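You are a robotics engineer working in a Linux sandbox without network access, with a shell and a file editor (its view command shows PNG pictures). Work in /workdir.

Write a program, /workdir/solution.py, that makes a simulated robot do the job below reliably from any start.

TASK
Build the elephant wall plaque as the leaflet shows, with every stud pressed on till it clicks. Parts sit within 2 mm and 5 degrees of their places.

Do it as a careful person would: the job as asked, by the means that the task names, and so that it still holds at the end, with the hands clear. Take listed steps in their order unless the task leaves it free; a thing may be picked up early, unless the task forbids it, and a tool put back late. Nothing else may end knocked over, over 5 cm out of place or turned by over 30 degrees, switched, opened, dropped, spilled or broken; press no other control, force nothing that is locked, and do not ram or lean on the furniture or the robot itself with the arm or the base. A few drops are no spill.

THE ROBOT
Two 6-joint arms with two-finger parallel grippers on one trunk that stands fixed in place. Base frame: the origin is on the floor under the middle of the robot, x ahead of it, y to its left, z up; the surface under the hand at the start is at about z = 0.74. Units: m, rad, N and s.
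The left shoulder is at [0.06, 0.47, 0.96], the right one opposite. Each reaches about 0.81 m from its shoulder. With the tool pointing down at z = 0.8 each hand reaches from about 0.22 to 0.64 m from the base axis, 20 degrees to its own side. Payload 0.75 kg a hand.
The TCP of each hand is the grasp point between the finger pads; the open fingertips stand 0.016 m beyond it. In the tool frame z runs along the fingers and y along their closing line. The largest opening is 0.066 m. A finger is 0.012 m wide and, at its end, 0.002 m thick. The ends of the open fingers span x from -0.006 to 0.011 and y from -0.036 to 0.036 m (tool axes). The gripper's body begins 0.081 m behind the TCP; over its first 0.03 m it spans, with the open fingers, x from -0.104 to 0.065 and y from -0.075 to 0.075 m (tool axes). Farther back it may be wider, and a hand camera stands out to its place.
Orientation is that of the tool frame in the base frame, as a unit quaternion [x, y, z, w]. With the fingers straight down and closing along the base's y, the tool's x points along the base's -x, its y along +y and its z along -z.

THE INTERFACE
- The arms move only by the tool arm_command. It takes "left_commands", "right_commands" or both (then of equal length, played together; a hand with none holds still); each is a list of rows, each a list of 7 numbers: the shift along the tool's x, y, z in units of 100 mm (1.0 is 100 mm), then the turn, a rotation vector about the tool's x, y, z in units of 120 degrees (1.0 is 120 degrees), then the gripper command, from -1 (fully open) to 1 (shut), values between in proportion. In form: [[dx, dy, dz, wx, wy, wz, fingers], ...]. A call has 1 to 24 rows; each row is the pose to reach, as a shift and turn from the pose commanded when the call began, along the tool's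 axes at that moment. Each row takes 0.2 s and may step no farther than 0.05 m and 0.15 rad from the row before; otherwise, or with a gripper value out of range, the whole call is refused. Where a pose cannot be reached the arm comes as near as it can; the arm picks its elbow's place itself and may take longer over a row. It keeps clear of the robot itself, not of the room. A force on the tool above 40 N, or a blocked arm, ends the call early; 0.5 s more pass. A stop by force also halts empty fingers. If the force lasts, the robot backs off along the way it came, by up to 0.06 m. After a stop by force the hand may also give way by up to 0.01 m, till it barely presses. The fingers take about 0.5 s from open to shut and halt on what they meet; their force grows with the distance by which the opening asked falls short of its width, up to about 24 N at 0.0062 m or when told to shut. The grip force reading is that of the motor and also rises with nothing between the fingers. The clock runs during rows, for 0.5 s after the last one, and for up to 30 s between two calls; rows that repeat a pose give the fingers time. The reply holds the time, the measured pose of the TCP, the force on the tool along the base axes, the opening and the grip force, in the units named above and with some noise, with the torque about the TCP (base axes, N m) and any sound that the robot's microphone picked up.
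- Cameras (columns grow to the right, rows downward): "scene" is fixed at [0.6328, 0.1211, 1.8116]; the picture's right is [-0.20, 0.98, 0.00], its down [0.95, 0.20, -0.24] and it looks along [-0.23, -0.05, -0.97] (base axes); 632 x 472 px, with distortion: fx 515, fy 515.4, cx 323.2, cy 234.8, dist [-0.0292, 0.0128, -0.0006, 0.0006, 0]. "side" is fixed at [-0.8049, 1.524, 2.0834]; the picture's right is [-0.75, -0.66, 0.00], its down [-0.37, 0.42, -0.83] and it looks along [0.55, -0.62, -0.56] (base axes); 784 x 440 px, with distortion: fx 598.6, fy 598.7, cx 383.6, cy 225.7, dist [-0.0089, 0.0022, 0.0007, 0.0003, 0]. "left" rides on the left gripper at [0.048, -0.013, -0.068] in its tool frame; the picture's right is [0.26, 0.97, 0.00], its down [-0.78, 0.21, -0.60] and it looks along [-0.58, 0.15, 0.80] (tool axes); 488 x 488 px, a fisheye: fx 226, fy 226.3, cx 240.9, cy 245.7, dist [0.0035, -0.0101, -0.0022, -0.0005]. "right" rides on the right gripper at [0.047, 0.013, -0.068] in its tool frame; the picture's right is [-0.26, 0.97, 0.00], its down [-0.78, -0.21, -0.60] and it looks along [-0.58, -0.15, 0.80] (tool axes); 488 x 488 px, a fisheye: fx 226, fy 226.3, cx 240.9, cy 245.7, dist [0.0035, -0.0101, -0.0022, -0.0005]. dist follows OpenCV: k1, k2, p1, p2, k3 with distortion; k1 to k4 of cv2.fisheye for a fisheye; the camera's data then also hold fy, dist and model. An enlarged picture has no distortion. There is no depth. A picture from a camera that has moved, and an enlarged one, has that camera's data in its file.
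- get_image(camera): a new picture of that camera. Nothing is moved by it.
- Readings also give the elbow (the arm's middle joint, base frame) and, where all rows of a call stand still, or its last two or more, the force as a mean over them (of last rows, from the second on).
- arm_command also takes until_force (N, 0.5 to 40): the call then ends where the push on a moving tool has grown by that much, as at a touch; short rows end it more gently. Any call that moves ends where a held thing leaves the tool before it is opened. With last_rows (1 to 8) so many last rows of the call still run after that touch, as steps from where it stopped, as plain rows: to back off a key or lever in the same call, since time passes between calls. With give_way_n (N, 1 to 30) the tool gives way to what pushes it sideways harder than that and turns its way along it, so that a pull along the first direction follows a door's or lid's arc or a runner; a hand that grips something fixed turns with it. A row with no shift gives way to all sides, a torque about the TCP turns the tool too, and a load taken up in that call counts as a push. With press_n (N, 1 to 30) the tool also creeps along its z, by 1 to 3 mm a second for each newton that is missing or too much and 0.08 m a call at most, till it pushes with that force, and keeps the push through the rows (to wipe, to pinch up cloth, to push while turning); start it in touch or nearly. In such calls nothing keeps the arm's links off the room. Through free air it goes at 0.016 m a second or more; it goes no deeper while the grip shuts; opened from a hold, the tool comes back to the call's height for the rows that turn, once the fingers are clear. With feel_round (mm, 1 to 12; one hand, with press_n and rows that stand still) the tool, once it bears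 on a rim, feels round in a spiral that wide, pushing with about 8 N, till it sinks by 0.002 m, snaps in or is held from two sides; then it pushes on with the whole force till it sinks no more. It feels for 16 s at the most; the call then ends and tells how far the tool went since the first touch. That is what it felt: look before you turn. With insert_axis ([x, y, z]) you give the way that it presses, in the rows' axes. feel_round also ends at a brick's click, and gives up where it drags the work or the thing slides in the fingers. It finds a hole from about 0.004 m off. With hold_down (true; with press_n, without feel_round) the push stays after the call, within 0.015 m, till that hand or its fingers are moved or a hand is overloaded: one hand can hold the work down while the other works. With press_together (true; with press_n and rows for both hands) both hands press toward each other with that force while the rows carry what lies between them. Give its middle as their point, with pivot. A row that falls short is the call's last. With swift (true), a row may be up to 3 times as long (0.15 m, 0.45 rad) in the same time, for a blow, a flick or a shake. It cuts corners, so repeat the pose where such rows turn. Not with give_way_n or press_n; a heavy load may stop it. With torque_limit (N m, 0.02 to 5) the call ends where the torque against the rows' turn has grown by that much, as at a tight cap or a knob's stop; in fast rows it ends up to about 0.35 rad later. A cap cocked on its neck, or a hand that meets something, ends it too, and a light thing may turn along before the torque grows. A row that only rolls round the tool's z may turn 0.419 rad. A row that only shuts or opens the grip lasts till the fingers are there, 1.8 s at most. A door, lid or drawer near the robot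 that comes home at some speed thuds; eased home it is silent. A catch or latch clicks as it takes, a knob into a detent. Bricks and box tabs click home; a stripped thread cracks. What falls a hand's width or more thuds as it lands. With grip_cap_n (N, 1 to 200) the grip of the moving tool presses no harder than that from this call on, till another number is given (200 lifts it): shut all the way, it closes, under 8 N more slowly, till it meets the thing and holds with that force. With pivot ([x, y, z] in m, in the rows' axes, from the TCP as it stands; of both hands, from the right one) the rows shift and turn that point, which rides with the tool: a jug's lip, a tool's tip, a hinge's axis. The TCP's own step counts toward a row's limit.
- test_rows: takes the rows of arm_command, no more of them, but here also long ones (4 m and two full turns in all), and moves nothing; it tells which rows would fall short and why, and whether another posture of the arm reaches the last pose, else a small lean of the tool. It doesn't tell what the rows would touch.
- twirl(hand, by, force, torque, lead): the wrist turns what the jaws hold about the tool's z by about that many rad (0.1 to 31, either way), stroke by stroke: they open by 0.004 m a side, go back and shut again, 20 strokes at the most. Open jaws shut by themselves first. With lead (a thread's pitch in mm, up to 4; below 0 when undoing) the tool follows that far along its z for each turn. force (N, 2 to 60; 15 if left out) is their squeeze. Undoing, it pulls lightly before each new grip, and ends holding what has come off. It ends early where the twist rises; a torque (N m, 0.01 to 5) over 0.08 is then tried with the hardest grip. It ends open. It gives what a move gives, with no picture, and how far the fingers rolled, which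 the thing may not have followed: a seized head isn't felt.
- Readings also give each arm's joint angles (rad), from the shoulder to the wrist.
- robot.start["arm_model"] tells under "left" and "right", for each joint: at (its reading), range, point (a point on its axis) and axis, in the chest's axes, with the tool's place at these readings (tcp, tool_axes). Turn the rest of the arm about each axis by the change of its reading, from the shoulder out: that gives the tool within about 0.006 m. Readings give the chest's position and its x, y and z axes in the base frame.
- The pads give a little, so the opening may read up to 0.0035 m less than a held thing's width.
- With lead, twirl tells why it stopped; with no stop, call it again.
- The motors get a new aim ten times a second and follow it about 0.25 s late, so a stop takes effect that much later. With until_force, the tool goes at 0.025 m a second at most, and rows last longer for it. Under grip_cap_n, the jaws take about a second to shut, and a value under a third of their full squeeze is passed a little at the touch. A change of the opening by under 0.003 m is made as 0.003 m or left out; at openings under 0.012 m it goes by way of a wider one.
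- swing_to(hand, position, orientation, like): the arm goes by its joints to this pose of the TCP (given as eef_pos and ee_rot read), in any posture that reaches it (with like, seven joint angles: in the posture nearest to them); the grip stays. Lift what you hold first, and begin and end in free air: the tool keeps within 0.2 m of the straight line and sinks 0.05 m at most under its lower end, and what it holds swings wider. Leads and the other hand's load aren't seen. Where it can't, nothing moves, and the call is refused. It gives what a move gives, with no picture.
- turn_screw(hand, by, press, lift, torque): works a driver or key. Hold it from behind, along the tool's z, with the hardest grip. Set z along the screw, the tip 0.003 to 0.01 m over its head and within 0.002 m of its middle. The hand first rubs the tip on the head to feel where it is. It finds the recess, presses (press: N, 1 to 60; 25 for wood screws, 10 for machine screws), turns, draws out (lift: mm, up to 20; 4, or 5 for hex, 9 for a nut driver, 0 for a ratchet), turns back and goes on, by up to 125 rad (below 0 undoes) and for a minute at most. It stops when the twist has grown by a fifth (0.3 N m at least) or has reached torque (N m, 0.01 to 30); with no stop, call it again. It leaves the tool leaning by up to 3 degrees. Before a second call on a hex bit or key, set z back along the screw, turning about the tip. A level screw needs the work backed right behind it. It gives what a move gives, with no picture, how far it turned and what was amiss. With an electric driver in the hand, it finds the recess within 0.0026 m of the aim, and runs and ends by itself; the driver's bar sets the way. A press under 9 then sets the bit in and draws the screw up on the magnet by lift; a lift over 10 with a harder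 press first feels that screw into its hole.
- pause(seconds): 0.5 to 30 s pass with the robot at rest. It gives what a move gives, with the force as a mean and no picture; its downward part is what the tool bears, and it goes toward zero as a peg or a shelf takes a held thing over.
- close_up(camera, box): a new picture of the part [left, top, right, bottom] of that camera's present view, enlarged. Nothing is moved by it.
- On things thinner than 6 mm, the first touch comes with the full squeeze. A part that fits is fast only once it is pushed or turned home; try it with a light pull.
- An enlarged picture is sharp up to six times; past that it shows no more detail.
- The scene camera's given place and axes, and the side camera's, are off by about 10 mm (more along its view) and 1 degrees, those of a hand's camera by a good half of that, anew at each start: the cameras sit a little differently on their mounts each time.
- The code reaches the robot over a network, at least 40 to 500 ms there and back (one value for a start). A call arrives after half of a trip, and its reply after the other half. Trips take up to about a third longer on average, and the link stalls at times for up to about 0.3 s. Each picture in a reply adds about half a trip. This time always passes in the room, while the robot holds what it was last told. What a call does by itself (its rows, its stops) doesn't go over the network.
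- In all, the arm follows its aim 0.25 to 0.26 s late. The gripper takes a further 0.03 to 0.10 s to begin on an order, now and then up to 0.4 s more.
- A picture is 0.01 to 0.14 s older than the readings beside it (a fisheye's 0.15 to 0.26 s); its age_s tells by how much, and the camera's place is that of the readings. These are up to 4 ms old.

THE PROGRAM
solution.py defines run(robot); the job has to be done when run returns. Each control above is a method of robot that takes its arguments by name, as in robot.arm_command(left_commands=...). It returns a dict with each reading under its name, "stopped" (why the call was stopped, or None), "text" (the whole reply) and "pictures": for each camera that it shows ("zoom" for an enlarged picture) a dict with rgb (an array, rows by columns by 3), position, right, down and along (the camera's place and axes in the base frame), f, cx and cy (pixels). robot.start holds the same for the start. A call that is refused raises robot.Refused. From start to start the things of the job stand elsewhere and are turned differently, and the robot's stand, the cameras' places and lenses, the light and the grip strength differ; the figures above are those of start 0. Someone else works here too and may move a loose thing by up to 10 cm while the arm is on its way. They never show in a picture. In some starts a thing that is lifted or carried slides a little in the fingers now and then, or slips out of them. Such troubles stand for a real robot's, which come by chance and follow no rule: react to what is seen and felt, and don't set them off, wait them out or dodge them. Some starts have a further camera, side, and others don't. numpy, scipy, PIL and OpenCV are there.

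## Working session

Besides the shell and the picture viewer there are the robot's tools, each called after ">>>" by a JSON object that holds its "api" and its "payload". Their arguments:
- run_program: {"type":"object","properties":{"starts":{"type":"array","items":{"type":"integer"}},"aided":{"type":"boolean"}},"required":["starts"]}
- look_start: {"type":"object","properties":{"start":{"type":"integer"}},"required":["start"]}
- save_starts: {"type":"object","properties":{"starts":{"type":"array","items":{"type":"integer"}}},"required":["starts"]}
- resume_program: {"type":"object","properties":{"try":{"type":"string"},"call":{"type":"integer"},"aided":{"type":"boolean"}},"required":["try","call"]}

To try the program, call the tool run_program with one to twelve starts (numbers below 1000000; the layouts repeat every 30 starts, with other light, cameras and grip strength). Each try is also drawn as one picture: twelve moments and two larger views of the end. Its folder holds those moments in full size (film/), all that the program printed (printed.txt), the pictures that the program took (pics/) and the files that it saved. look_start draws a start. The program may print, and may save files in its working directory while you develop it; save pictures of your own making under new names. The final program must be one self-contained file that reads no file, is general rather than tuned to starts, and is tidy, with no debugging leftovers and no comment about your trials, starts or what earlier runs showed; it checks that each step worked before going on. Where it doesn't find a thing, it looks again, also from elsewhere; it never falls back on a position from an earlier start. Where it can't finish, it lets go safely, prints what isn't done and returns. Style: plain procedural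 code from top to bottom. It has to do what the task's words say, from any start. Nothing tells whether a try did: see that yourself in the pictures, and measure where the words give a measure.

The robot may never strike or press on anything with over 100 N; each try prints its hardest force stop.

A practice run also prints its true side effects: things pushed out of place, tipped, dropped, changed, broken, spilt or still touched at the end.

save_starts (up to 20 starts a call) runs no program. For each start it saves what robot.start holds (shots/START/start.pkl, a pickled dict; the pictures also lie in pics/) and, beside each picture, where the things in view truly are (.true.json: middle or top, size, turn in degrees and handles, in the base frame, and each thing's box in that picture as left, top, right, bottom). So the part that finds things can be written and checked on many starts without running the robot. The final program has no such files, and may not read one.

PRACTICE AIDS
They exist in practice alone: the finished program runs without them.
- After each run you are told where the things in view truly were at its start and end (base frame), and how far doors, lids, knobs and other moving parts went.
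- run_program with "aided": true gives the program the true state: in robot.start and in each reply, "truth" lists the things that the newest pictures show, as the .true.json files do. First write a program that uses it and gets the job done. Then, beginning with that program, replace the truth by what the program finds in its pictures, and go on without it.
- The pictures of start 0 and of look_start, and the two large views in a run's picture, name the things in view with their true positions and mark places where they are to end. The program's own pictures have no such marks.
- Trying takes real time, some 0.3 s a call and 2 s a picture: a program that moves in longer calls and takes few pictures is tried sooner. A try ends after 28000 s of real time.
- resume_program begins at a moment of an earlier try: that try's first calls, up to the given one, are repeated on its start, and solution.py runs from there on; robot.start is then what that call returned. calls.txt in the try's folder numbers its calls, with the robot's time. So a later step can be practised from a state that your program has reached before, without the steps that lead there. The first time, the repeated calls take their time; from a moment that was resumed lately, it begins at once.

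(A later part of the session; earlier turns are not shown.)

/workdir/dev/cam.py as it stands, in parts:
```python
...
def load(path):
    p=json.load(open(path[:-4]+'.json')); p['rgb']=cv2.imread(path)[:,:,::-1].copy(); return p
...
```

>>> {"api": "run_program", "payload": {"starts": [1,3,5,13], "aided": true}}

```text
start 1: the program ran to its end; ended at 2054 s after 1422 calls; force stops 0; side effects: none; picture: runs/023_start1/film.png
truly, at the start (base frame, m): elephant plaque middle [0.391, 0.117, 0.765], turned 102.0 degrees; elephant body middle [0.336, 0.442, 0.75], turned -89.0 degrees; elephant trunk middle [0.435, 0.506, 0.75], turned -89.0 degrees; red howdah middle [0.553, -0.132, 0.75], turned -89.0 degrees; elephant head middle [0.438, 0.382, 0.75], turned -89.0 degrees; saddle cloth middle [0.531, 0.483, 0.75], turned -112.0 degrees; elephant ear middle [0.691, 0.377, 0.745], turned -16.0 degrees; elephant leg middle [0.358, -0.119, 0.75], turned -89.0 degrees; elephant leg middle [0.345, -0.166, 0.75], turned -89.0 degrees; elephant leg middle [0.36, -0.231, 0.75], turned -89.0 degrees; elephant leg middle [0.361, -0.287, 0.75], turned -89.0 degrees; mirror stud middle [0.481, -0.118, 0.75], turned -89.0 degrees; mirror stud middle [0.482, -0.161, 0.75], turned -89.0 degrees; mirror stud middle [0.515, -0.209, 0.75], turned -80.0 degrees; mirror stud middle [0.484, -0.249, 0.75], turned -89.0 degrees; mirror stud middle [0.485, -0.291, 0.75], turned -89.0 degrees
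truly, at the end (base frame, m): elephant plaque middle [0.453, 0.136, 0.765], turned 103.0 degrees; elephant body middle [0.439, 0.172, 0.758], turned 103.0 degrees; elephant trunk middle [0.449, 0.035, 0.758], turned 103.0 degrees; red howdah middle [0.382, 0.16, 0.758], turned 103.0 degrees; elephant head middle [0.449, 0.079, 0.768], turned 103.0 degrees; saddle cloth middle [0.432, 0.171, 0.768], turned 102.0 degrees; elephant ear middle [0.447, 0.101, 0.778], turned 103.0 degrees; elephant leg middle [0.476, 0.238, 0.758], turned 112.0 degrees; elephant leg middle [0.487, 0.2, 0.758], turned 104.0 degrees; elephant leg middle [0.497, 0.157, 0.758], turned 101.0 degrees; elephant leg middle [0.505, 0.117, 0.758], turned 94.0 degrees; mirror stud middle [0.434, 0.191, 0.779], turned 90.0 degrees; mirror stud middle [0.443, 0.154, 0.779], turned -175.0 degrees; mirror stud middle [0.382, 0.16, 0.769], turned 148.0 degrees; mirror stud middle [0.438, 0.094, 0.789], turned 136.0 degrees; mirror stud middle [0.464, 0.022, 0.769], turned -97.0 degrees
Trying again: the trunk sits too badly in the fingers.
Trying again: the left arm met something on its way.
Trying again: the fingers don't get down beside the ear.
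The plaque is built.

start 3: the program ran to its end; ended at 1789 s after 1139 calls; force stops 0; side effects: none; picture: runs/023_start3/film.png
truly, at the start (base frame, m): elephant plaque middle [0.397, 0.086, 0.765], turned -95.0 degrees; elephant body middle [0.292, 0.418, 0.75], turned -89.0 degrees; elephant trunk middle [0.391, 0.481, 0.75], turned -89.0 degrees; red howdah middle [0.493, -0.192, 0.75], turned -88.0 degrees; elephant head middle [0.393, 0.357, 0.75], turned -89.0 degrees; saddle cloth middle [0.502, 0.376, 0.75], turned -64.0 degrees; elephant ear middle [0.657, 0.392, 0.745], turned -152.0 degrees; elephant leg middle [0.298, -0.181, 0.75], turned -88.0 degrees; elephant leg middle [0.299, -0.237, 0.75], turned -88.0 degrees; elephant leg middle [0.301, -0.293, 0.75], turned -88.0 degrees; elephant leg middle [0.303, -0.349, 0.75], turned -88.0 degrees; mirror stud middle [0.421, -0.178, 0.75], turned -88.0 degrees; mirror stud middle [0.434, -0.224, 0.75], turned -61.0 degrees; mirror stud middle [0.466, -0.267, 0.75], turned -26.0 degrees; mirror stud middle [0.425, -0.31, 0.75], turned -88.0 degrees; mirror stud middle [0.427, -0.352, 0.75], turned -88.0 degrees
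truly, at the end (base frame, m): elephant plaque middle [0.397, 0.085, 0.765], turned -95.0 degrees; elephant body middle [0.4, 0.047, 0.758], turned -96.0 degrees; elephant trunk middle [0.433, 0.18, 0.758], turned -95.0 degrees; red howdah middle [0.457, 0.04, 0.758], turned -96.0 degrees; elephant head middle [0.419, 0.138, 0.768], turned -96.0 degrees; saddle cloth middle [0.407, 0.045, 0.768], turned -96.0 degrees; elephant ear middle [0.414, 0.117, 0.778], turned -95.0 degrees; elephant leg middle [0.353, 0.119, 0.758], turned -104.0 degrees; elephant leg middle [0.343, -0.005, 0.758], turned -86.0 degrees; elephant leg middle [0.345, 0.034, 0.758], turned -93.0 degrees; elephant leg middle [0.349, 0.078, 0.758], turned -98.0 degrees; mirror stud middle [0.457, 0.04, 0.769], turned 29.0 degrees; mirror stud middle [0.398, 0.027, 0.779], turned 59.0 degrees; mirror stud middle [0.425, 0.121, 0.789], turned 54.0 degrees; mirror stud middle [0.402, 0.065, 0.779], turned 38.0 degrees; mirror stud middle [0.422, 0.197, 0.769], turned 49.0 degrees
Trying again: the ear isn't where it was.
Trying again: the fingers don't get down beside the ear.
The plaque is built.

start 5: the program ran to its end; ended at 1257 s after 949 calls; force stops 0; side effects: none; picture: runs/023_start5/film.png
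truly, at the start (base frame, m): elephant plaque middle [0.47, 0.121, 0.765], turned -73.0 degrees; elephant body middle [0.372, 0.441, 0.75], turned -84.0 degrees; elephant trunk middle [0.465, 0.513, 0.75], turned -84.0 degrees; red howdah middle [0.609, -0.114, 0.75], turned -110.0 degrees; elephant head middle [0.478, 0.39, 0.75], turned -84.0 degrees; saddle cloth middle [0.746, 0.47, 0.745], turned 179.0 degrees; elephant ear middle [0.576, 0.455, 0.75], turned 115.0 degrees; elephant leg middle [0.39, -0.119, 0.75], turned 111.0 degrees; elephant leg middle [0.421, -0.184, 0.75], turned -87.0 degrees; elephant leg middle [0.424, -0.24, 0.75], turned -87.0 degrees; elephant leg middle [0.427, -0.296, 0.75], turned -87.0 degrees; mirror stud middle [0.541, -0.123, 0.75], turned -87.0 degrees; mirror stud middle [0.495, -0.165, 0.75], turned -168.0 degrees; mirror stud middle [0.546, -0.211, 0.75], turned -87.0 degrees; mirror stud middle [0.548, -0.255, 0.75], turned -87.0 degrees; mirror stud middle [0.55, -0.297, 0.75], turned -87.0 degrees
truly, at the end (base frame, m): elephant plaque middle [0.434, 0.117, 0.765], turned -73.0 degrees; elephant body middle [0.451, 0.082, 0.758], turned -72.0 degrees; elephant trunk middle [0.43, 0.218, 0.758], turned -72.0 degrees; red howdah middle [0.506, 0.099, 0.758], turned -73.0 degrees; elephant head middle [0.478, 0.39, 0.75], turned -84.0 degrees; saddle cloth middle [0.416, 0.059, 0.768], turned -98.0 degrees; elephant ear middle [0.576, 0.455, 0.75], turned 115.0 degrees; elephant leg middle [0.405, 0.05, 0.758], turned -70.0 degrees; elephant leg middle [0.38, 0.131, 0.758], turned -81.0 degrees; elephant leg middle [0.419, 0.012, 0.758], turned -63.0 degrees; elephant leg middle [0.392, 0.091, 0.758], turned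 -75.0 degrees; mirror stud middle [0.539, -0.119, 0.75], turned -98.0 degrees; mirror stud middle [0.486, -0.152, 0.75], turned -179.0 degrees; mirror stud middle [0.528, -0.207, 0.75], turned -97.0 degrees; mirror stud middle [0.522, -0.25, 0.75], turned -98.0 degrees; mirror stud middle [0.515, -0.292, 0.75], turned -96.0 degrees
Trying again: the fingers have missed the howdah.
Trying again: the fingers have missed the howdah.
Trying again: the cloth doesn't sit at its place.
Trying again: row 1 steps farther than a row can; nothing moved.
Trying again: row 1 steps farther than a row can; nothing moved.
Trying again: row 1 steps farther than a row can; nothing moved.
Trying again: row 1 steps farther than a row can; nothing moved.
Trying again: row 1 steps farther than a row can; nothing moved.
Trying again: row 1 steps farther than a row can; nothing moved.
Trying again: row 1 steps farther than a row can; nothing moved.
Trying again: row 1 steps farther than a row can; nothing moved.
Trying again: row 1 steps farther than a row can; nothing moved.
Trying again: row 1 steps farther than a row can; nothing moved.
Trying again: row 1 steps farther than a row can; nothing moved.
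Trying again: row 1 steps farther than a row can; nothing moved.
Not fitted: cloth, head, ear, yellow stud, yellow stud, yellow stud, yellow stud, mirror stud, mirror stud, mirror stud, mirror stud, mirror stud, black stud.

start 13: the program ran to its end; ended at 1986 s after 1541 calls; force stops 0; side effects: none; picture: runs/023_start13/film.png
truly, at the start (base frame, m): elephant plaque middle [0.461, 0.124, 0.765], turned -78.0 degrees; elephant body middle [0.31, 0.444, 0.75], turned -92.0 degrees; elephant trunk middle [0.412, 0.503, 0.75], turned -92.0 degrees; red howdah middle [0.555, -0.122, 0.75], turned -86.0 degrees; elephant head middle [0.408, 0.379, 0.75], turned -92.0 degrees; saddle cloth middle [0.636, 0.5, 0.745], turned -10.0 degrees; elephant ear middle [0.517, 0.484, 0.75], turned -72.0 degrees; elephant leg middle [0.359, -0.118, 0.75], turned -86.0 degrees; elephant leg middle [0.351, -0.186, 0.75], turned -88.0 degrees; elephant leg middle [0.366, -0.23, 0.75], turned -86.0 degrees; elephant leg middle [0.37, -0.286, 0.75], turned -86.0 degrees; mirror stud middle [0.46, -0.153, 0.75], turned -149.0 degrees; mirror stud middle [0.483, -0.211, 0.75], turned -125.0 degrees; mirror stud middle [0.531, -0.193, 0.75], turned 127.0 degrees; mirror stud middle [0.491, -0.243, 0.75], turned -86.0 degrees; mirror stud middle [0.494, -0.285, 0.75], turned -86.0 degrees
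truly, at the end (base frame, m): elephant plaque middle [0.425, 0.122, 0.765], turned -78.0 degrees; elephant body middle [0.438, 0.087, 0.758], turned -78.0 degrees; elephant trunk middle [0.43, 0.223, 0.758], turned -77.0 degrees; red howdah middle [0.496, 0.098, 0.758], turned -79.0 degrees; elephant head middle [0.43, 0.179, 0.768], turned -78.0 degrees; saddle cloth middle [0.445, 0.087, 0.768], turned -78.0 degrees; elephant ear middle [0.432, 0.158, 0.778], turned -78.0 degrees; elephant leg middle [0.38, 0.101, 0.758], turned -80.0 degrees; elephant leg middle [0.372, 0.142, 0.758], turned -87.0 degrees; elephant leg middle [0.4, 0.02, 0.758], turned -68.0 degrees; elephant leg middle [0.389, 0.059, 0.758], turned -76.0 degrees; mirror stud middle [0.435, 0.104, 0.779], turned -55.0 degrees; mirror stud middle [0.443, 0.067, 0.779], turned 174.0 degrees; mirror stud middle [0.495, 0.097, 0.769], turned -79.0 degrees; mirror stud middle [0.44, 0.165, 0.789], turned -23.0 degrees; mirror stud middle [0.415, 0.237, 0.769], turned 156.0 degrees
Trying again: the howdah doesn't go on its pins.
Trying again: the yellow stud isn't where it was.
The plaque is built.
```

```bash
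cd /workdir; grep -v "TIME\|plaque [0-9]\|measure" runs/023_start5/dbg.txt | cut -c1-250 | tail -60
```

```text
[572] STUCK [18.65 19.46] [  -3.5  -17.4   20.4   -0.7  -19.5 -172.1]
[576] lined up [ -4.9 -16.2  20.3  -1.9  21.4 168.2]
[580] lined up [ -5.6 -11.2  18.5  -4.7  14.5 143.1]
[584] lined up [ 16.1 -43.8   3.5  -1.5   0.2 -28.6]
[589] sink s526 3.6/45.1/0 3.0/45.1/4 3.0/44.9/5 3.0/42.8/6 3.0/42.3/9 3.0/42.1/13
[592] STUCK [3.07 3.25] [ 15.  -41.8   3.1  -0.9  -0.1 -29. ]
[598] TROUBLE the cloth doesn't sit at its place
[613] look round [428.84  53.82 741.36] ear0.82 hea0.73 yel0.80 yel0.79 yel0.62 mir0.59 mir0.56 mir0.50 mir0.49 yel0.49 mir0.47 bla0.91
[616] survey left 200 ear0.82 hea0.73 yel0.80 yel0.79 yel0.62 mir0.59 mir0.56 mir0.50 mir0.49 yel0.49 mir0.47 bla0.91
[618] survey left 340 ear0.82 hea0.73 yel0.80 yel0.79 yel0.62 mir0.59 mir0.56 mir0.50 mir0.49 yel0.49 mir0.47 bla0.91
[624] survey left 480 ear0.82 hea0.73 yel0.80 yel0.79 yel0.62 mir0.59 mir0.56 mir0.50 mir0.49 yel0.49 mir0.47 bla0.91
[632] survey right 200 ear0.82 hea0.73 yel0.80 yel0.79 yel0.62 mir0.59 mir0.56 mir0.50 mir0.49 yel0.49 mir0.47 bla0.91
[632] TROUBLE row 1 steps farther than a row can; nothing moved
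[642] survey left 200 ear0.82 hea0.73 yel0.80 yel0.79 yel0.62 mir0.59 mir0.56 mir0.50 mir0.49 yel0.49 mir0.47 bla0.91
[648] survey left 340 ear0.82 hea0.73 yel0.80 yel0.79 yel0.62 mir0.59 mir0.56 mir0.50 mir0.49 yel0.49 mir0.47 bla0.91
[654] survey left 480 ear0.82 hea0.73 yel0.80 yel0.79 yel0.62 mir0.59 mir0.56 mir0.50 mir0.49 yel0.49 mir0.47 bla0.91
[662] survey right 200 ear0.82 hea0.73 yel0.80 yel0.79 yel0.62 mir0.59 mir0.56 mir0.50 mir0.49 yel0.49 mir0.47 bla0.91
[662] TROUBLE row 1 steps farther than a row can; nothing moved
[672] survey left 200 ear0.82 hea0.73 yel0.80 yel0.79 yel0.62 mir0.59 mir0.56 mir0.50 mir0.49 yel0.49 mir0.47 bla0.91
[678] survey left 340 ear0.82 hea0.73 yel0.80 yel0.79 yel0.62 mir0.59 mir0.56 mir0.50 mir0.49 yel0.49 mir0.47 bla0.91
[684] survey left 480 ear0.82 hea0.73 yel0.80 yel0.79 yel0.62 mir0.59 mir0.56 mir0.50 mir0.49 yel0.49 mir0.47 bla0.91
[692] survey right 200 ear0.82 hea0.73 yel0.80 yel0.79 yel0.62 mir0.59 mir0.56 mir0.50 mir0.49 yel0.49 mir0.47 bla0.91
[692] TROUBLE row 1 steps farther than a row can; nothing moved
[702] survey left 200 ear0.82 hea0.73 yel0.80 yel0.79 yel0.62 mir0.59 mir0.56 mir0.50 mir0.49 yel0.49 mir0.47 bla0.91
[708] survey left 340 ear0.82 hea0.73 yel0.80 yel0.79 yel0.62 mir0.59 mir0.56 mir0.50 mir0.49 yel0.49 mir0.47 bla0.91
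[714] survey left 480 ear0.82 hea0.73 yel0.80 yel0.79 yel0.62 mir0.59 mir0.56 mir0.50 mir0.49 yel0.49 mir0.47 bla0.91
[723] survey right 200 ear0.82 hea0.73 yel0.80 yel0.79 yel0.62 mir0.59 mir0.56 mir0.50 mir0.49 yel0.49 mir0.47 bla0.91
[723] TROUBLE row 1 steps farther than a row can; nothing moved
[733] survey left 200 ear0.82 hea0.73 yel0.80 yel0.79 yel0.62 mir0.59 mir0.56 mir0.50 mir0.49 yel0.49 mir0.47 bla0.91
[739] survey left 340 ear0.82 hea0.73 yel0.80 yel0.79 yel0.62 mir0.59 mir0.56 mir0.50 mir0.49 yel0.49 mir0.47 bla0.91
[745] survey left 480 ear0.82 hea0.73 yel0.80 yel0.79 yel0.62 mir0.59 mir0.56 mir0.50 mir0.49 yel0.49 mir0.47 bla0.91
[754] survey right 200 ear0.82 hea0.73 yel0.80 yel0.79 yel0.62 mir0.59 mir0.56 mir0.50 mir0.49 yel0.49 mir0.47 bla0.91
[754] TROUBLE row 1 steps farther than a row can; nothing moved
[764] survey left 200 ear0.82 hea0.73 yel0.80 yel0.79 yel0.62 mir0.59 mir0.56 mir0.50 mir0.49 yel0.49 mir0.47 bla0.91
[770] survey left 340 ear0.82 hea0.73 yel0.80 yel0.79 yel0.62 mir0.59 mir0.56 mir0.50 mir0.49 yel0.49 mir0.47 bla0.91
[776] survey left 480 ear0.82 hea0.73 yel0.80 yel0.79 yel0.62 mir0.59 mir0.56 mir0.50 mir0.49 yel0.49 mir0.47 bla0.91
[785] survey right 200 ear0.82 hea0.73 yel0.80 yel0.79 yel0.62 mir0.59 mir0.56 mir0.50 mir0.49 yel0.49 mir0.47 bla0.91
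[785] TROUBLE row 1 steps farther than a row can; nothing moved
[796] survey left 200 ear0.82 hea0.73 yel0.80 yel0.79 yel0.62 mir0.59 mir0.56 mir0.50 mir0.49 yel0.49 mir0.47 bla0.91
[802] survey left 340 ear0.82 hea0.73 yel0.80 yel0.79 yel0.62 mir0.59 mir0.56 mir0.50 mir0.49 yel0.49 mir0.47 bla0.91
[808] survey left 480 ear0.82 hea0.73 yel0.80 yel0.79 yel0.62 mir0.59 mir0.56 mir0.50 mir0.49 yel0.49 mir0.47 bla0.91
[817] survey right 200 ear0.82 hea0.73 yel0.80 yel0.79 yel0.62 mir0.59 mir0.56 mir0.50 mir0.49 yel0.49 mir0.47 bla0.91
[817] TROUBLE row 1 steps farther than a row can; nothing moved
[828] survey left 200 ear0.82 hea0.73 yel0.80 yel0.79 yel0.62 mir0.59 mir0.56 mir0.50 mir0.49 yel0.49 mir0.47 bla0.91
[834] survey left 340 ear0.82 hea0.73 yel0.80 yel0.79 yel0.62 mir0.59 mir0.56 mir0.50 mir0.49 yel0.49 mir0.47 bla0.91
[840] survey left 480 ear0.82 hea0.73 yel0.80 yel0.79 yel0.62 mir0.59 mir0.56 mir0.50 mir0.49 yel0.49 mir0.47 bla0.91
[849] survey right 200 ear0.82 hea0.73 yel0.80 yel0.79 yel0.62 mir0.59 mir0.56 mir0.50 mir0.49 yel0.49 mir0.47 bla0.91
[849] TROUBLE row 1 steps farther than a row can; nothing moved
[854] TROUBLE row 1 steps farther than a row can; nothing moved
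[857] TROUBLE row 1 steps farther than a row can; nothing moved
[867] survey left 200 ear0.82 hea0.73 yel0.80 yel0.79 yel0.62 mir0.59 mir0.56 mir0.50 mir0.49 yel0.49 mir0.47 bla0.91
[874] survey left 340 ear0.82 hea0.73 yel0.80 yel0.79 yel0.62 mir0.59 mir0.56 mir0.50 mir0.49 yel0.49 mir0.47 bla0.91
[881] survey left 480 ear0.82 hea0.73 yel0.80 yel0.79 yel0.62 mir0.59 mir0.56 mir0.50 mir0.49 yel0.49 mir0.47 bla0.91
[890] survey right 200 ear0.82 hea0.73 yel0.80 yel0.79 yel0.62 mir0.59 mir0.56 mir0.50 mir0.49 yel0.49 mir0.47 bla0.91
[890] TROUBLE row 1 steps farther than a row can; nothing moved
[903] survey left 200 ear0.82 hea0.73 yel0.80 yel0.79 yel0.62 mir0.59 mir0.56 mir0.50 mir0.49 yel0.49 mir0.47 bla0.91
[910] survey left 340 ear0.82 hea0.73 yel0.80 yel0.79 yel0.62 mir0.59 mir0.56 mir0.50 mir0.49 yel0.49 mir0.47 bla0.91
[917] survey left 480 ear0.82 hea0.73 yel0.80 yel0.79 yel0.62 mir0.59 mir0.56 mir0.50 mir0.49 yel0.49 mir0.47 bla0.91
[926] survey right 200 ear0.82 hea0.73 yel0.80 yel0.79 yel0.62 mir0.59 mir0.56 mir0.50 mir0.49 yel0.49 mir0.47 bla0.91
[926] TROUBLE row 1 steps farther than a row can; nothing moved
```

View /workdir/runs/023_start5/film.png

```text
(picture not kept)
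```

```bash
cd /workdir; grep -v "TIME\|plaque [0-9]" runs/023_start5/dbg.txt | awk -F'[][]' '$2>=385 && $2<=600' | cut -c1-250
```

```text
[385] look round [ 613.9  -118.48  741.6 ] ear0.82 tru0.77 hea0.73 how0.73 clo0.65 yel0.80 yel0.79 yel0.62 mir0.59 mir0.56 mir0.50 mir0.49 yel0.49 mir0.47 bla0.91
[385] PLAN howdah right 9.0 -25.0 [ 88.  -14.7  20.    0.    0.    0. ] at [ 6. -1.] 177
[388] measure howdah outline 84 0.98 [ 0.5  0.1  3.   0.   0.  -0.1] lines 430 0.95 [ 0.6 -0.1  2.   0.4 -0.2  0.1]
[391] measure howdah outline 84 0.98 [ 0.1  0.1  1.   0.1  0.1 -0.1] lines 430 0.95 [ 0.1 -0.   0.1  0.1 -0.  -0. ]
[394] sink s587 16.5/0.7/3 11.2/1.1/3 6.8/0.4/2 -0.3/0.4/4
[395] picked howdah left -0.3 width 51.0/51.9
[398] measure howdah outline 75 0.87 [-0.5  0.3  0.6  0.3  0.4 -0.2] lines 430 0.95 [-0.5  0.2 -0.2 -0.   0.2 -0.1]
[401] measure howdah outline 53 0.62 [ 1.3 -0.7 -1.1  0.6  2.4 -1.1] lines 427 0.95 [-0.   0.  -0.2 -0.  -0.  -0. ]
[406] sink s579 11.4/1.2/2 3.5/2.8/3 2.9/2.4/2 0.8/1.7/4 0.5/0.9/4
[409] PLAN howdah left 2.3 -25.0 final at [  0. -18.] 90
[414] measure howdah outline 50 0.58 [ 0.8 -1.2 -2.1  0.   0.1 -0. ] lines 436 0.97 [-0.3 -0.6  0.6  0.3 -0.4 -0.1]
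[417] measure howdah outline 52 0.60 [ 1.  -0.5 -2.8  0.1  0.1  0.1] lines 437 0.97 [ 0.  -0.  -0.4  0.1 -0.2 -0. ]
[422] sink s550 16.5/3.8/3 12.2/3.0/3 10.8/1.8/2 10.0/1.1/3 7.3/0.8/2 0.5/1.5/2
[423] picked howdah left 0.5 width 45.1/45.6
[426] measure howdah outline 49 0.57 [ 0.6  4.9 -1.   2.   1.3 -2. ] lines 435 0.96 [-0.5  5.5  0.3  0.1  0.5 -1.9]
[429] measure howdah outline 57 0.66 [ 0.1  0.6 -2.1  3.3  1.8 -0.3] lines 435 0.96 [-0.1  0.  -0.1  0.   0.1  0. ]
[432] measure howdah outline 60 0.70 [ 0.4  0.7 -2.5  1.9  2.2 -0.4] lines 436 0.97 [ 0.1 -0.  -0.1 -0.  -0.   0. ]
[432] lined up [-1.  -1.4 22.9 -0.1 -0.1 -0.3]
[441] sink s529 22.9/1.8/2 18.2/1.6/2 17.9/1.5/2 16.9/1.7/3 16.1/0.7/2 16.1/0.6/2 16.0/0.5/2 12.7/0.2/3 6.0/0.5/3 -0.1/0.3/5
[446] measure howdah outline 71 0.83 [ 0.  -0.4  1.4  0.   0.9 -0.8] lines 428 0.95 [ 0.1 -0.3  0.   0.6 -0.7 -0.8]
[446] CHECK howdah [ 0.04 -0.15] [0.3  0.22]
[446] PLAN trunk left 0.1 0.0 final at [ 18. -20.] -133
[450] measure trunk outline 135 0.88 [-0.1  0.   2.1 -0.2  0.   0. ] lines 306 0.88 [-0.1  0.3  1.5  0.2 -0.2 -0.1]
[453] measure trunk outline 112 0.73 [-0.1 -0.3  0.2 -0.3  0.   0.1] lines 270 0.78 [ 0.  -0.  -0.3  0.   0.  -0. ]
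[456] sink s383 15.5/0.5/3 11.4/0.4/3 6.4/0.6/3 0.4/0.9/4
[457] picked trunk left 0.4 width 25.6/26.3
[460] measure trunk outline 122 0.80 [-0.9 -0.5  0.5 -0.3  0.5  0.9] lines 276 0.79 [-0.8 -0.2  0.1  0.4  0.3  0.9]
[463] measure trunk outline 107 0.70 [-0.1 -0.2  0.  -0.2  0.4  0.2] lines 271 0.78 [-0.1 -0.  -0.1 -0.1  0.1  0.1]
[466] measure trunk outline 113 0.74 [-0.  -0.3  0.3 -0.6  0.4 -0.1] lines 272 0.78 [-0.  -0.  -0.1 -0.  -0.   0. ]
[466] lined up [-0.8 -0.  31.4 -0.1  0.3  0.1]
[480] sink s451 31.3/0.9/2 29.4/1.1/3 27.4/1.4/1 27.4/1.4/3 27.3/1.3/3 26.9/0.9/1 26.8/0.8/2 26.8/0.6/2 24.4/0.2/3 20.4/0.9/4 18.5/0.8/2 15.2/0.7/4 8.1/1.0/5 4.8/0.5/4 -0.1/0.9/7
[485] measure trunk outline 124 0.81 [ 0.3 -0.6  1.7 -1.7  0.8  0.4] lines 285 0.82 [ 0.3 -0.3  0.7  0.4 -0.   0.5]
[485] CHECK trunk [0.58 0.68] [0.53 0.28]
[485] PLAN cloth left 8.2 29.999999999999996 [-88.  -73.3  10.    0.    0.  120. ] at [ 9. -0.] 0
[489] measure cloth outline 96 1.00 [-3.5 -0.9 -3.5  0.  -0.5  2. ] lines 560 0.82 [-4.4 -1.  -4.4  0.1  0.1  1.9]
[492] measure cloth outline 96 1.00 [ 0.8  0.3  0.4 -0.1 -0.4  0.1] lines 549 0.80 [ 0.1  0.1 -0.1  0.  -0.  -0. ]
[498] sink s569 20.4/3.2/2 16.8/4.2/2 13.4/3.5/3 8.5/1.1/2 8.1/1.5/3 5.5/0.8/2 -1.1/0.2/5
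[499] picked cloth left -1.1 width 42.8/43.7
[502] measure cloth outline 76 0.79 [ 0.8  0.7  0.6 -0.5 -2.5  1.3] lines 551 0.81 [-0.8  0.5  0.2  0.1  0.1  0.2]
[506] measure cloth outline 81 0.84 [ 0.3  0.2  0.6 -0.6 -0.2  0.3] lines 498 0.73 [-0.4 -0.1  0.1 -0.   0.1  0. ]
[515] sink s508 31.9/9.5/2 24.7/8.7/3 17.0/4.3/2 11.2/3.1/3 3.9/2.0/3 1.4/1.7/6 1.2/1.6/9
[518] PLAN cloth left 1.0 9.0 final at [-4. -0.] -180
[522] measure cloth outline 88 0.92 [-1.  -5.1  1.  -0.2  0.5 -1.4] lines 558 0.82 [-0.6 -5.2  0.1  0.1 -0.1 -1.3]
[525] measure cloth outline 88 0.92 [-0.6  0.2  0.8 -0.2  0.6 -0. ] lines 555 0.81 [-0.2  0.1 -0.1  0.  -0.   0. ]
[539] sink s352 54.3/7.0/2 47.4/3.5/3 40.4/1.6/2 33.6/1.8/3 26.7/2.1/2 19.8/2.6/3 12.5/2.7/4 12.0/2.5/4 10.4/2.1/4 10.2/2.2/2 8.4/2.5/2 8.4/2.2/2 7.4/2.4/2 1.4/2.0/3 0.3/0.6/4
[540] picked cloth left 0.3 width 42.9/43.7
[543] measure cloth outline 74 0.77 [ -0.4  -0.2   1.5  -1.2   4.8 -17.3] lines 554 0.81 [  0.7  -0.4   0.7  -1.5  -0.8 -16.8]
[548] measure cloth outline 77 0.80 [-0.4 -0.1  0.4 -0.1  0.6  0.1] lines 549 0.80 [ 0.   0.  -0.  -0.1  0.   0. ]
[552] measure cloth outline 77 0.80 [-0.6 -0.1  0.7 -0.1  1.1 -0.1] lines 555 0.81 [ 0. -0. -0.  0. -0.  0.]
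[552] lined up [ -14.9   -9.9   35.8   -1.3  -10.8 -143.1]
[556] measure cloth outline 70 0.73 [ 3.2  3.7 -5.5  0.3 -5.7  0.3] lines 566 0.83 [-0.  0.  0. -0. -0.  0.]
[556] lined up [ -12.6  -16.8   28.8   -1.3  -16.2 -157.7]
[560] measure cloth outline 72 0.75 [-0.5  0.1  1.3 -0.8  1.   1. ] lines 559 0.82 [ 0.2  0.2  0.4 -1.  -0.2  1. ]
[560] lined up [  -9.8  -23.1   21.8   -1.2  -20.8 -170.8]
[569] sink s597 20.4/16.1/6 19.6/11.7/3 19.6/9.7/3 19.6/9.5/2 19.5/9.3/2 19.2/9.0/5 19.3/10.1/4 19.4/10.7/4 18.6/7.6/9 18.0/7.3/11
[572] measure cloth outline 61 0.64 [-0.6 -0.2  1.1  0.  -1.4  0.4] lines 560 0.82 [-0.1  0.1  0.5 -0.3 -2.1  0.4]
[572] STUCK [18.65 19.46] [  -3.5  -17.4   20.4   -0.7  -19.5 -172.1]
[576] measure cloth outline 68 0.71 [-0.7 -0.3  0.1 -0.7  4.8 -0.4] lines 559 0.82 [-0.1 -0.1 -0.  -0.2 -0.4  0.1]
[576] lined up [ -4.9 -16.2  20.3  -1.9  21.4 168.2]
[580] measure cloth outline 75 0.78 [ 0.2 -0.1  0.9 -2.3  1.2  0.5] lines 559 0.82 [ 0.2  0.3  1.6 -1.9 -3.6  0.8]
[580] lined up [ -5.6 -11.2  18.5  -4.7  14.5 143.1]
[584] measure cloth outline 60 0.62 [ 1.8 -1.4 -4.1 -0.1  1.3 -2.8] lines 553 0.81 [-0.7 -0.3  2.3  0.7  3.3 -1.9]
[584] lined up [ 16.1 -43.8   3.5  -1.5   0.2 -28.6]
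[589] sink s526 3.6/45.1/0 3.0/45.1/4 3.0/44.9/5 3.0/42.8/6 3.0/42.3/9 3.0/42.1/13
[592] measure cloth outline 56 0.62 [-4.7 -0.2  0.9  0.2  0.7  0.1] lines 556 0.81 [ 0.1  0.  -0.   0.   0.   0. ]
[592] STUCK [3.07 3.25] [ 15.  -41.8   3.1  -0.9  -0.1 -29. ]
[597] measure cloth outline 22 0.23 [ 0.  -1.1 -2.5 -0.9 -0.4 -0.2] lines 101 0.15 [-0.6 -0.4  1.2 -0.8  2.1  0.6]
[598] measure cloth outline 72 0.75 [  2.7  -1.1 -11.5   0.   -1.9   3.6] lines 236 0.35 [ 1.7 -2.9 -9.5  3.2  3.6  5. ]
[598] TROUBLE the cloth doesn't sit at its place
```

```bash
cd /workdir; cat dev/util.py; cat > dev/q1.py <<'E'
import sys,pickle,numpy as np
np.set_printoptions(precision=2, suppress=True, linewidth=220)
run=sys.argv[1]; L=pickle.load(open(f'/workdir/runs/{run}/log.pkl','rb'))['log']
for k in range(int(sys.argv[2]),int(sys.argv[3])+1):
    e=L[k-1]
    if e['name']!='arm_command': continue
    h='left' if 'left_commands' in e['args'] else 'right'
    r=e['reply']; rows=e['args'][h+'_commands']
    nxt=L[k]['q'][h][1] if k<len(L) else None
    print(k,h[0],len(rows),np.array(r[h+'_eef_pos'])*1000,np.array(r[h+'_joint angles'])[[0,1,3,4,5,6]],'aim',nxt,'F',np.array(r[h+'_ft_force']).round(0),'w%.0f'%(1000*r[h+'_gripper_width']),r['stopped'] or '', r.get('heard') or '')
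E
python dev/q1.py 023_start5 503 590
```

```text
import json,pickle,sys,os,time,glob
import numpy as np
for f in sorted(glob.glob('/workdir/src/s[0-9]*.py'))+['/workdir/dev/dbg.py']: exec(compile(open(f).read(),f,'exec'))
np.set_printoptions(precision=2, suppress=True, linewidth=200)
def deg6(T):
    v=untwist(T); v[3:]=np.degrees(v[3:]); return v
def overlay(p,items,scale=1):
    im=cv2.resize(p['rgb'][:,:,::-1],None,fx=scale,fy=scale,interpolation=cv2.INTER_CUBIC)
    for model,fit in items:
        T=inv(p['pose'])@fit['T']
        if 'sites' in model and not fit.get('outline'): S=model['sites']
        else:
            eye,rims,n=inv(T)[:3,3],model['rims'],model['outward']; S=rims[(((rims-eye)*eye[2]/(eye[2]-rims[...,2:]))*n).sum(-1).argmax(0),np.arange(len(n))]
        uv=(project(p,carry(T,S))+.5)*scale-.5; g=np.zeros(len(uv),bool); g[[i for i in fit.get('good',[]) if i<len(g)]]=True
        for q,ok in zip(uv,g): cv2.circle(im,tuple(np.round(q*16).astype(int)),12,(0,255,0) if ok else (255,0,0),-1,cv2.LINE_AA,4)
    return im
def grid(ims,n=3,size=None):
    if size: ims=[cv2.resize(i,(size,size),interpolation=cv2.INTER_AREA) for i in ims]
    ims=list(ims)+[np.zeros_like(ims[0])]*(-len(ims)%n); cv2.imwrite('/tmp/a.png',np.vstack([np.hstack(ims[i:i+n]) for i in range(0,len(ims),n)]))
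def last(k=1): return sorted(glob.glob('/workdir/runs/*'))[-k]
def truth(s):
    th={}
    for f in glob.glob(f'/workdir/shots/{s}/pics/*.true.json'):
        for t in json.load(open(f))['things']: th[(t['name'],tuple(t['centre']))]=t
    return list(th.values())
def loadlog(d):
    d='/workdir/runs/'+os.path.basename(d)
    D=pickle.load(open(d+'/log.pkl','rb')); ARMS.update(D['arms']); WORK.update(D['work']); SNAPS.update(D.get('snaps',{}))
    if 'sites' not in KIT['plaque']: [prepare(m) for m in KIT.values() if 'marks' in m]
    files=sorted((f for f in glob.glob(d+'/pics/*.png') if not os.path.basename(f).startswith('000_')),key=lambda f:int(os.path.basename(f).split('_')[0]))
    for f,e in zip(files,[e for e in D['log'] if e['pics']]): e['file']=f
    return D['log']
def pic(e):
    c,p=list(e['pics'].items())[0]; p=dict(p)
    p['rgb']=cv2.imdecode(p['png'],1) if 'png' in p else cv2.imread(e['file'])[:,:,::-1].copy()
    return p
def plot(series,title='',w=260,h=220):
    im=np.full((h,w,3),255,np.uint8); P=np.vstack([np.c_[x,y] for x,y,c in series]); lo,hi=P.min(0),P.max(0); sp=np.maximum(hi-lo,1e-9)
    f=lambda p:np.round((p-lo)/sp*[w-20,-(h-40)]+[10,h-20]).astype(int)
    z=f(np.zeros(2)); cv2.line(im,(0,z[1]),(w,z[1]),(200,200,200)); cv2.line(im,(z[0],0),(z[0],h),(200,200,200))
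    for x,y,c in series:
        for p in f(np.c_[x,y]): cv2.circle(im,tuple(map(int,p)),1,c,-1)
    cv2.putText(im,'%s y %.3g..%.3g'%(title,lo[1],hi[1]),(2,12),0,.4,(0,0,0)); cv2.putText(im,'x %.3g..%.3g'%(lo[0],hi[0]),(2,h-5),0,.4,(0,0,0)); cv2.rectangle(im,(0,0),(w-1,h-1),(0,0,0))
    return im
503 l 24 [379.6 359.7 825.3] [ 0.14  0.12  2.46 -1.98 -0.36  1.29] aim [ 0.15  0.11  2.44  1.11  0.37 -1.8 ] F [-5.  0.  2.] w43  
504 l 17 [335.3 187.1 806.2] [ 0.56  0.48  1.88 -2.55 -0.96  0.98] aim [ 0.56  0.48  1.87 -2.54 -0.96  0.97] F [-2.  2.  2.] w43  
507 l 24 [340.1 189.4 803.6] [ 0.74  0.75  1.4  -3.06 -1.54  0.15] aim [ 0.98  0.65  1.56 -3.56 -1.34 -0.62] F [-7.  7.  2.] w43  
508 l 24 [340.2 188.2 803.2] [ 0.75  0.75  1.4  -3.06 -1.53  0.13] aim [ 0.67  0.35  2.25 -8.1  -0.29  1.29] F [-1.  2.  1.] w43  
509 l 13 [339.1 188.  803.5] [ 0.75  0.76  1.4  -3.06 -1.54  0.12] aim [ 0.74  0.74  1.39 -3.07 -1.53  0.12] F [-6.  6.  2.] w43  
510 l 2 [338.6 187.  796.1] [ 0.75  0.77  1.39 -3.06 -1.53  0.12] aim [ 0.75  0.76  1.38 -3.07 -1.52  0.12] F [-6.  7.  3.] w43  
511 l 2 [339.3 182.7 788.4] [ 0.76  0.8   1.37 -3.06 -1.52  0.12] aim [ 0.75  0.78  1.37 -3.07 -1.52  0.12] F [-6.  8.  2.] w43  
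512 l 2 [339.4 181.6 782.6] [ 0.76  0.81  1.36 -3.06 -1.52  0.12] aim [ 0.75  0.79  1.36 -3.06 -1.51  0.12] F [-6.  6.  3.] w43  
513 l 2 [340.5 180.7 775.3] [ 0.76  0.83  1.35 -3.06 -1.51  0.11] aim [ 0.75  0.81  1.35 -3.06 -1.5   0.12] F [-6.  7.  3.] w43  
514 l 2 [340.7 180.4 772.8] [ 0.76  0.84  1.35 -3.06 -1.5   0.11] aim [ 0.75  0.82  1.35 -3.06 -1.49  0.12] F [-7.  8.  6.] w43  
515 l 2 [340.8 180.3 772.7] [ 0.76  0.84  1.35 -3.06 -1.5   0.11] aim [ 0.75  0.83  1.35 -3.06 -1.49  0.13] F [-7. 10.  9.] w43  
516 l 2 [340.5 179.4 772.7] [ 0.76  0.84  1.34 -3.05 -1.51  0.11] aim [ 0.76  0.82  1.34 -3.06 -1.5   0.11] F [-6.  8.  5.] w43  
517 l 3 [339.2 177.2 772.5] [ 0.77  0.84  1.34 -3.05 -1.51  0.11] aim [ 0.76  0.82  1.34 -3.06 -1.5   0.11] F [-2.  3.  5.] w48  
518 l 5 [334.  174.  799.2] [ 0.78  0.8   1.33 -3.05 -1.58  0.11] aim [ 0.78  0.77  1.32 -3.06 -1.58  0.12] F [ 0.  1. -4.] w48  
519 l 24 [324.6 175.2 829.2] [ 0.77  0.28  2.05 -2.91 -0.62  2.24] aim [ 0.77  0.26  2.06 -2.93 -0.62  2.28] F [ 6. -4. -3.] w62  
520 l 12 [325.2 177.4 831.2] [ 0.81  0.28  2.05 -3.06 -0.64  2.88] aim [ 0.82  0.28  2.04 -3.07 -0.64  2.89] F [-4.  4.  0.] w62  
523 l 7 [327.4 176.1 823.9] [ 0.81  0.29  2.05 -3.06 -0.6   2.96] aim [ 0.82  0.3   2.03 -3.07 -0.59  2.97] F [ 2. -1.  2.] w62  
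526 l 2 [324.6 179.4 816.8] [ 0.81  0.3   2.07 -3.06 -0.57  2.96] aim [ 0.82  0.3   2.05 -3.06 -0.57  2.97] F [ 1. -1.  3.] w62  
527 l 2 [322.9 181.3 809.8] [ 0.81  0.31  2.09 -3.06 -0.55  2.97] aim [ 0.82  0.32  2.06 -3.06 -0.54  2.97] F [ 1. -1.  2.] w62  
528 l 2 [322.4 182.2 803. ] [ 0.81  0.33  2.09 -3.05 -0.52  2.97] aim [ 0.82  0.33  2.07 -3.06 -0.52  2.97] F [ 0. -2.  3.] w62  
529 l 2 [322.6 182.  796.1] [ 0.81  0.35  2.1  -3.05 -0.5   2.96] aim [ 0.82  0.35  2.07 -3.06 -0.5   2.96] F [ 1. -1.  2.] w62  
530 l 2 [321.9 182.9 789.3] [ 0.81  0.36  2.1  -3.05 -0.48  2.96] aim [ 0.83  0.37  2.07 -3.05 -0.48  2.96] F [ 1. -0.  3.] w62  
531 l 2 [321.7 183.  782.1] [ 0.81  0.38  2.1  -3.05 -0.46  2.96] aim [ 0.83  0.39  2.08 -3.05 -0.46  2.96] F [ 0. -1.  4.] w62  
532 l 2 [321.5 182.8 781.5] [ 0.81  0.38  2.1  -3.05 -0.46  2.96] aim [ 0.83  0.39  2.07 -3.05 -0.46  2.97] F [-1.  1.  4.] w62  
533 l 2 [320.8 182.5 780. ] [ 0.81  0.39  2.1  -3.05 -0.46  2.96] aim [ 0.83  0.39  2.07 -3.05 -0.46  2.97] F [-1.  0.  4.] w62  
534 l 2 [320.6 182.6 779.8] [ 0.81  0.39  2.1  -3.05 -0.46  2.96] aim [ 0.84  0.39  2.07 -3.05 -0.46  2.97] F [-1.  3.  2.] w62  
535 l 2 [319.2 182.1 777.9] [ 0.82  0.39  2.1  -3.05 -0.46  2.96] aim [ 0.84  0.4   2.07 -3.06 -0.46  2.98] F [-4.  5.  2.] w62  
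536 l 2 [319.3 181.9 778. ] [ 0.82  0.39  2.1  -3.05 -0.46  2.96] aim [ 0.84  0.4   2.06 -3.06 -0.46  2.98] F [-3.  4.  2.] w62  
537 l 2 [319.1 181.9 777. ] [ 0.82  0.4   2.1  -3.05 -0.46  2.96] aim [ 0.84  0.4   2.06 -3.06 -0.46  2.98] F [-4.  5.  2.] w62  
538 l 2 [319.4 181.7 771. ] [ 0.82  0.41  2.1  -3.04 -0.45  2.96] aim [ 0.83  0.42  2.05 -3.05 -0.44  2.96] F [-4.  4.  3.] w62  
539 l 2 [320.4 180.7 769.9] [ 0.82  0.42  2.1  -3.04 -0.44  2.96] aim [ 0.83  0.43  2.05 -3.05 -0.44  2.96] F [-4.  5.  4.] w62  
540 l 3 [320.9 180.6 769.5] [ 0.81  0.42  2.09 -3.04 -0.44  2.95] aim [ 0.83  0.43  2.05 -3.05 -0.44  2.96] F [-4.  5.  3.] w43  
541 l 5 [320.8 187.4 798.7] [ 0.8   0.34  2.1  -3.05 -0.53  2.97] aim [ 0.81  0.32  2.08 -3.06 -0.53  2.98] F [ 4. -4. -6.] w43  
544 l 24 [446.9  99.8 822.4] [ 0.73  0.94  0.87 -3.05 -1.5   0.99] aim [ 0.74  0.94  0.81 -3.05 -1.52  0.99] F [-11.  10.  -0.] w43  
545 l 24 [447.2  99.2 822.8] [ 0.73  1.    0.76 -3.06 -1.61  0.64] aim [ 0.87  0.79  1.07 -3.41 -1.26 -1.39] F [-13.  11.   0.] w43  
546 l 22 [445.1  97.3 823.2] [ 0.74  1.01  0.74 -3.06 -1.62  0.44] aim [ 0.74  0.98  0.74 -3.06 -1.61  0.43] F [ 2. -1.  2.] w43  
549 l 24 [441.6  95.3 815.4] [ 0.75  1.06  0.68 -3.06 -1.67  0.29] aim [ 0.85  0.75  1.22 -3.41 -1.08 -1.91] F [-12.  13.   1.] w43  
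550 l 17 [441.2  94.6 814.6] [ 0.75  1.06  0.67 -3.06 -1.68  0.13] aim [ 0.74  1.03  0.67 -3.06 -1.67  0.12] F [-11.  10.   2.] w43  
553 l 24 [435.7  91.2 808.1] [ 0.76  1.1   0.63 -3.06 -1.71  0.04] aim [ 0.85  0.72  1.28 -3.39 -0.99 -2.24] F [-13.  12.  -0.] w43  
554 l 14 [434.6  89.3 808. ] [ 0.76  1.1   0.62 -3.06 -1.71 -0.12] aim [ 0.75  1.07  0.61 -3.06 -1.71 -0.12] F [-7.  6.  1.] w43  
557 l 24 [429.2  84.5 800.9] [ 0.78  1.15  0.56 -3.06 -1.75 -0.21] aim [ 0.84  0.71  1.31 -3.36 -0.95 -2.49] F [-13.  14.   2.] w43  
558 l 12 [429.4  84.  800.6] [ 0.78  1.15  0.55 -3.06 -1.75 -0.36] aim [ 0.77  1.12  0.55 -3.06 -1.75 -0.37] F [11. -8.  6.] w43  
561 l 2 [432.7  80.5 800.1] [ 0.78  1.19  0.47 -3.06 -1.79 -0.36] aim [ 0.77  1.16  0.46 -3.05 -1.79 -0.36] F [-12.  12.   3.] w43  
562 l 2 [434.3  78.6 800.1] [ 0.78  1.22  0.4  -3.06 -1.82 -0.36] aim [ 0.77  1.21  0.37 -3.05 -1.84 -0.36] F [-11.  11.   3.] w43  
563 l 2 [434.4  78.4 800.1] [ 0.78  1.23  0.4  -3.06 -1.83 -0.36] aim [ 0.76  1.31  0.17 -3.05 -1.94 -0.35] F [-11.  11.   2.] w43  
564 l 2 [434.5  78.2 800. ] [ 0.78  1.23  0.39 -3.06 -1.83 -0.36] aim [ 0.76  1.33  0.14 -3.05 -1.95 -0.36] F [-10.  10.   2.] w43  
565 l 2 [434.8  78.  799.7] [ 0.78  1.23  0.4  -3.06 -1.82 -0.36] aim [ 0.76  1.35  0.1  -3.05 -1.97 -0.36] F [10. -9.  5.] w43  
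566 l 2 [433.8  80.1 799.9] [ 0.78  1.17  0.52 -3.06 -1.75 -0.38] aim [ 0.75  1.43 -0.07 -3.05 -2.05 -0.35] F [ 12. -12.   4.] w43  
567 l 2 [433.6  80.9 800. ] [ 0.78  1.18  0.48 -3.06 -1.78 -0.38] aim [ 0.75  1.39  0.02 -3.06 -2.01 -0.36] F [-12.  12.   4.] w43  
568 l 2 [436.4  79.4 799.1] [ 0.78  1.22  0.41 -3.06 -1.81 -0.38] aim [ 0.75  1.34  0.13 -3.06 -1.94 -0.37] F [ 0. -1.  9.] w43  
569 l 2 [436.3  79.9 798.6] [ 0.77  1.16  0.54 -3.06 -1.72 -0.39] aim [ 0.75  1.19  0.46 -3.06 -1.77 -0.39] F [ 10. -10.  11.] w43  
570 l 4 [436.   80.1 798.6] [ 0.77  1.14  0.57 -3.06 -1.7  -0.39] aim [ 0.77  1.13  0.53 -3.06 -1.72 -0.39] F [ 14. -11.   5.] w43  
573 l 24 [435.2  80.8 799. ] [ 0.78  1.14  0.57 -3.07 -1.71 -0.48] aim [ 0.82  0.73  1.28 -3.29 -0.97 -2.88] F [-7. 12.  7.] w43  
574 l 9 [435.6  81.4 798.8] [ 0.78  1.11  0.63 -3.07 -1.67 -0.69] aim [ 0.77  1.08  0.62 -3.08 -1.66 -0.7 ] F [11. -6. 10.] w43  
577 l 24 [436.9  81.6 798.5] [ 0.78  1.13  0.59 -3.08 -1.69 -0.84] aim [ 0.79  0.73  1.28 -3.2  -0.97 -3.28] F [-6. 14. 12.] w43  
578 l 6 [437.8  83.4 795.9] [ 0.78  1.02  0.81 -3.09 -1.5  -1.16] aim [ 0.77  0.99  0.8  -3.09 -1.5  -1.17] F [ 1. 10. 21.] w43  
581 l 24 [414.7  63.9 778.9] [ 0.83  0.85  1.18 -3.06 -1.08  0.99] aim [ 0.78  0.78  1.18 -3.13 -1.09  1.43] F [ 9. -7.  3.] w43  
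582 l 14 [412.4  61.1 777.3] [ 0.83  0.84  1.22 -3.06 -1.03  2.17] aim [ 0.83  0.8   1.21 -3.06 -1.03  2.18] F [ 6. -9.  0.] w43  
585 l 3 [412.3  61.4 777.1] [ 0.83  0.83  1.23 -3.05 -1.02  2.16] aim [ 0.81  0.8   1.21 -3.06 -1.03  2.16] F [ 5. -8.  4.] w43  
586 l 2 [412.4  61.5 777.1] [ 0.83  0.83  1.23 -3.05 -1.01  2.16] aim [ 0.8   0.81  1.21 -3.06 -1.02  2.15] F [-0. -4.  5.] w43  
587 l 2 [414.   62.9 777.2] [ 0.83  0.83  1.23 -3.05 -1.01  2.15] aim [ 0.79  0.81  1.21 -3.06 -1.02  2.14] F [-6.  2.  6.] w43  
588 l 2 [414.3  63.3 777.2] [ 0.83  0.83  1.23 -3.05 -1.01  2.15] aim [ 0.79  0.82  1.21 -3.06 -1.01  2.13] F [-5. -1.  9.] w43  
589 l 2 [414.4  63.4 777.1] [ 0.82  0.83  1.23 -3.05 -1.01  2.14] aim [ 0.78  0.82  1.21 -3.06 -1.    2.12] F [-10.   3.  13.] w43  
590 l 3 [414.4  62.9 776.9] [ 0.83  0.83  1.23 -3.06 -1.01  2.15] aim [ 0.82  0.81  1.22 -3.05 -1.01  2.14] F [ 5. -3.  8.] w43  
```

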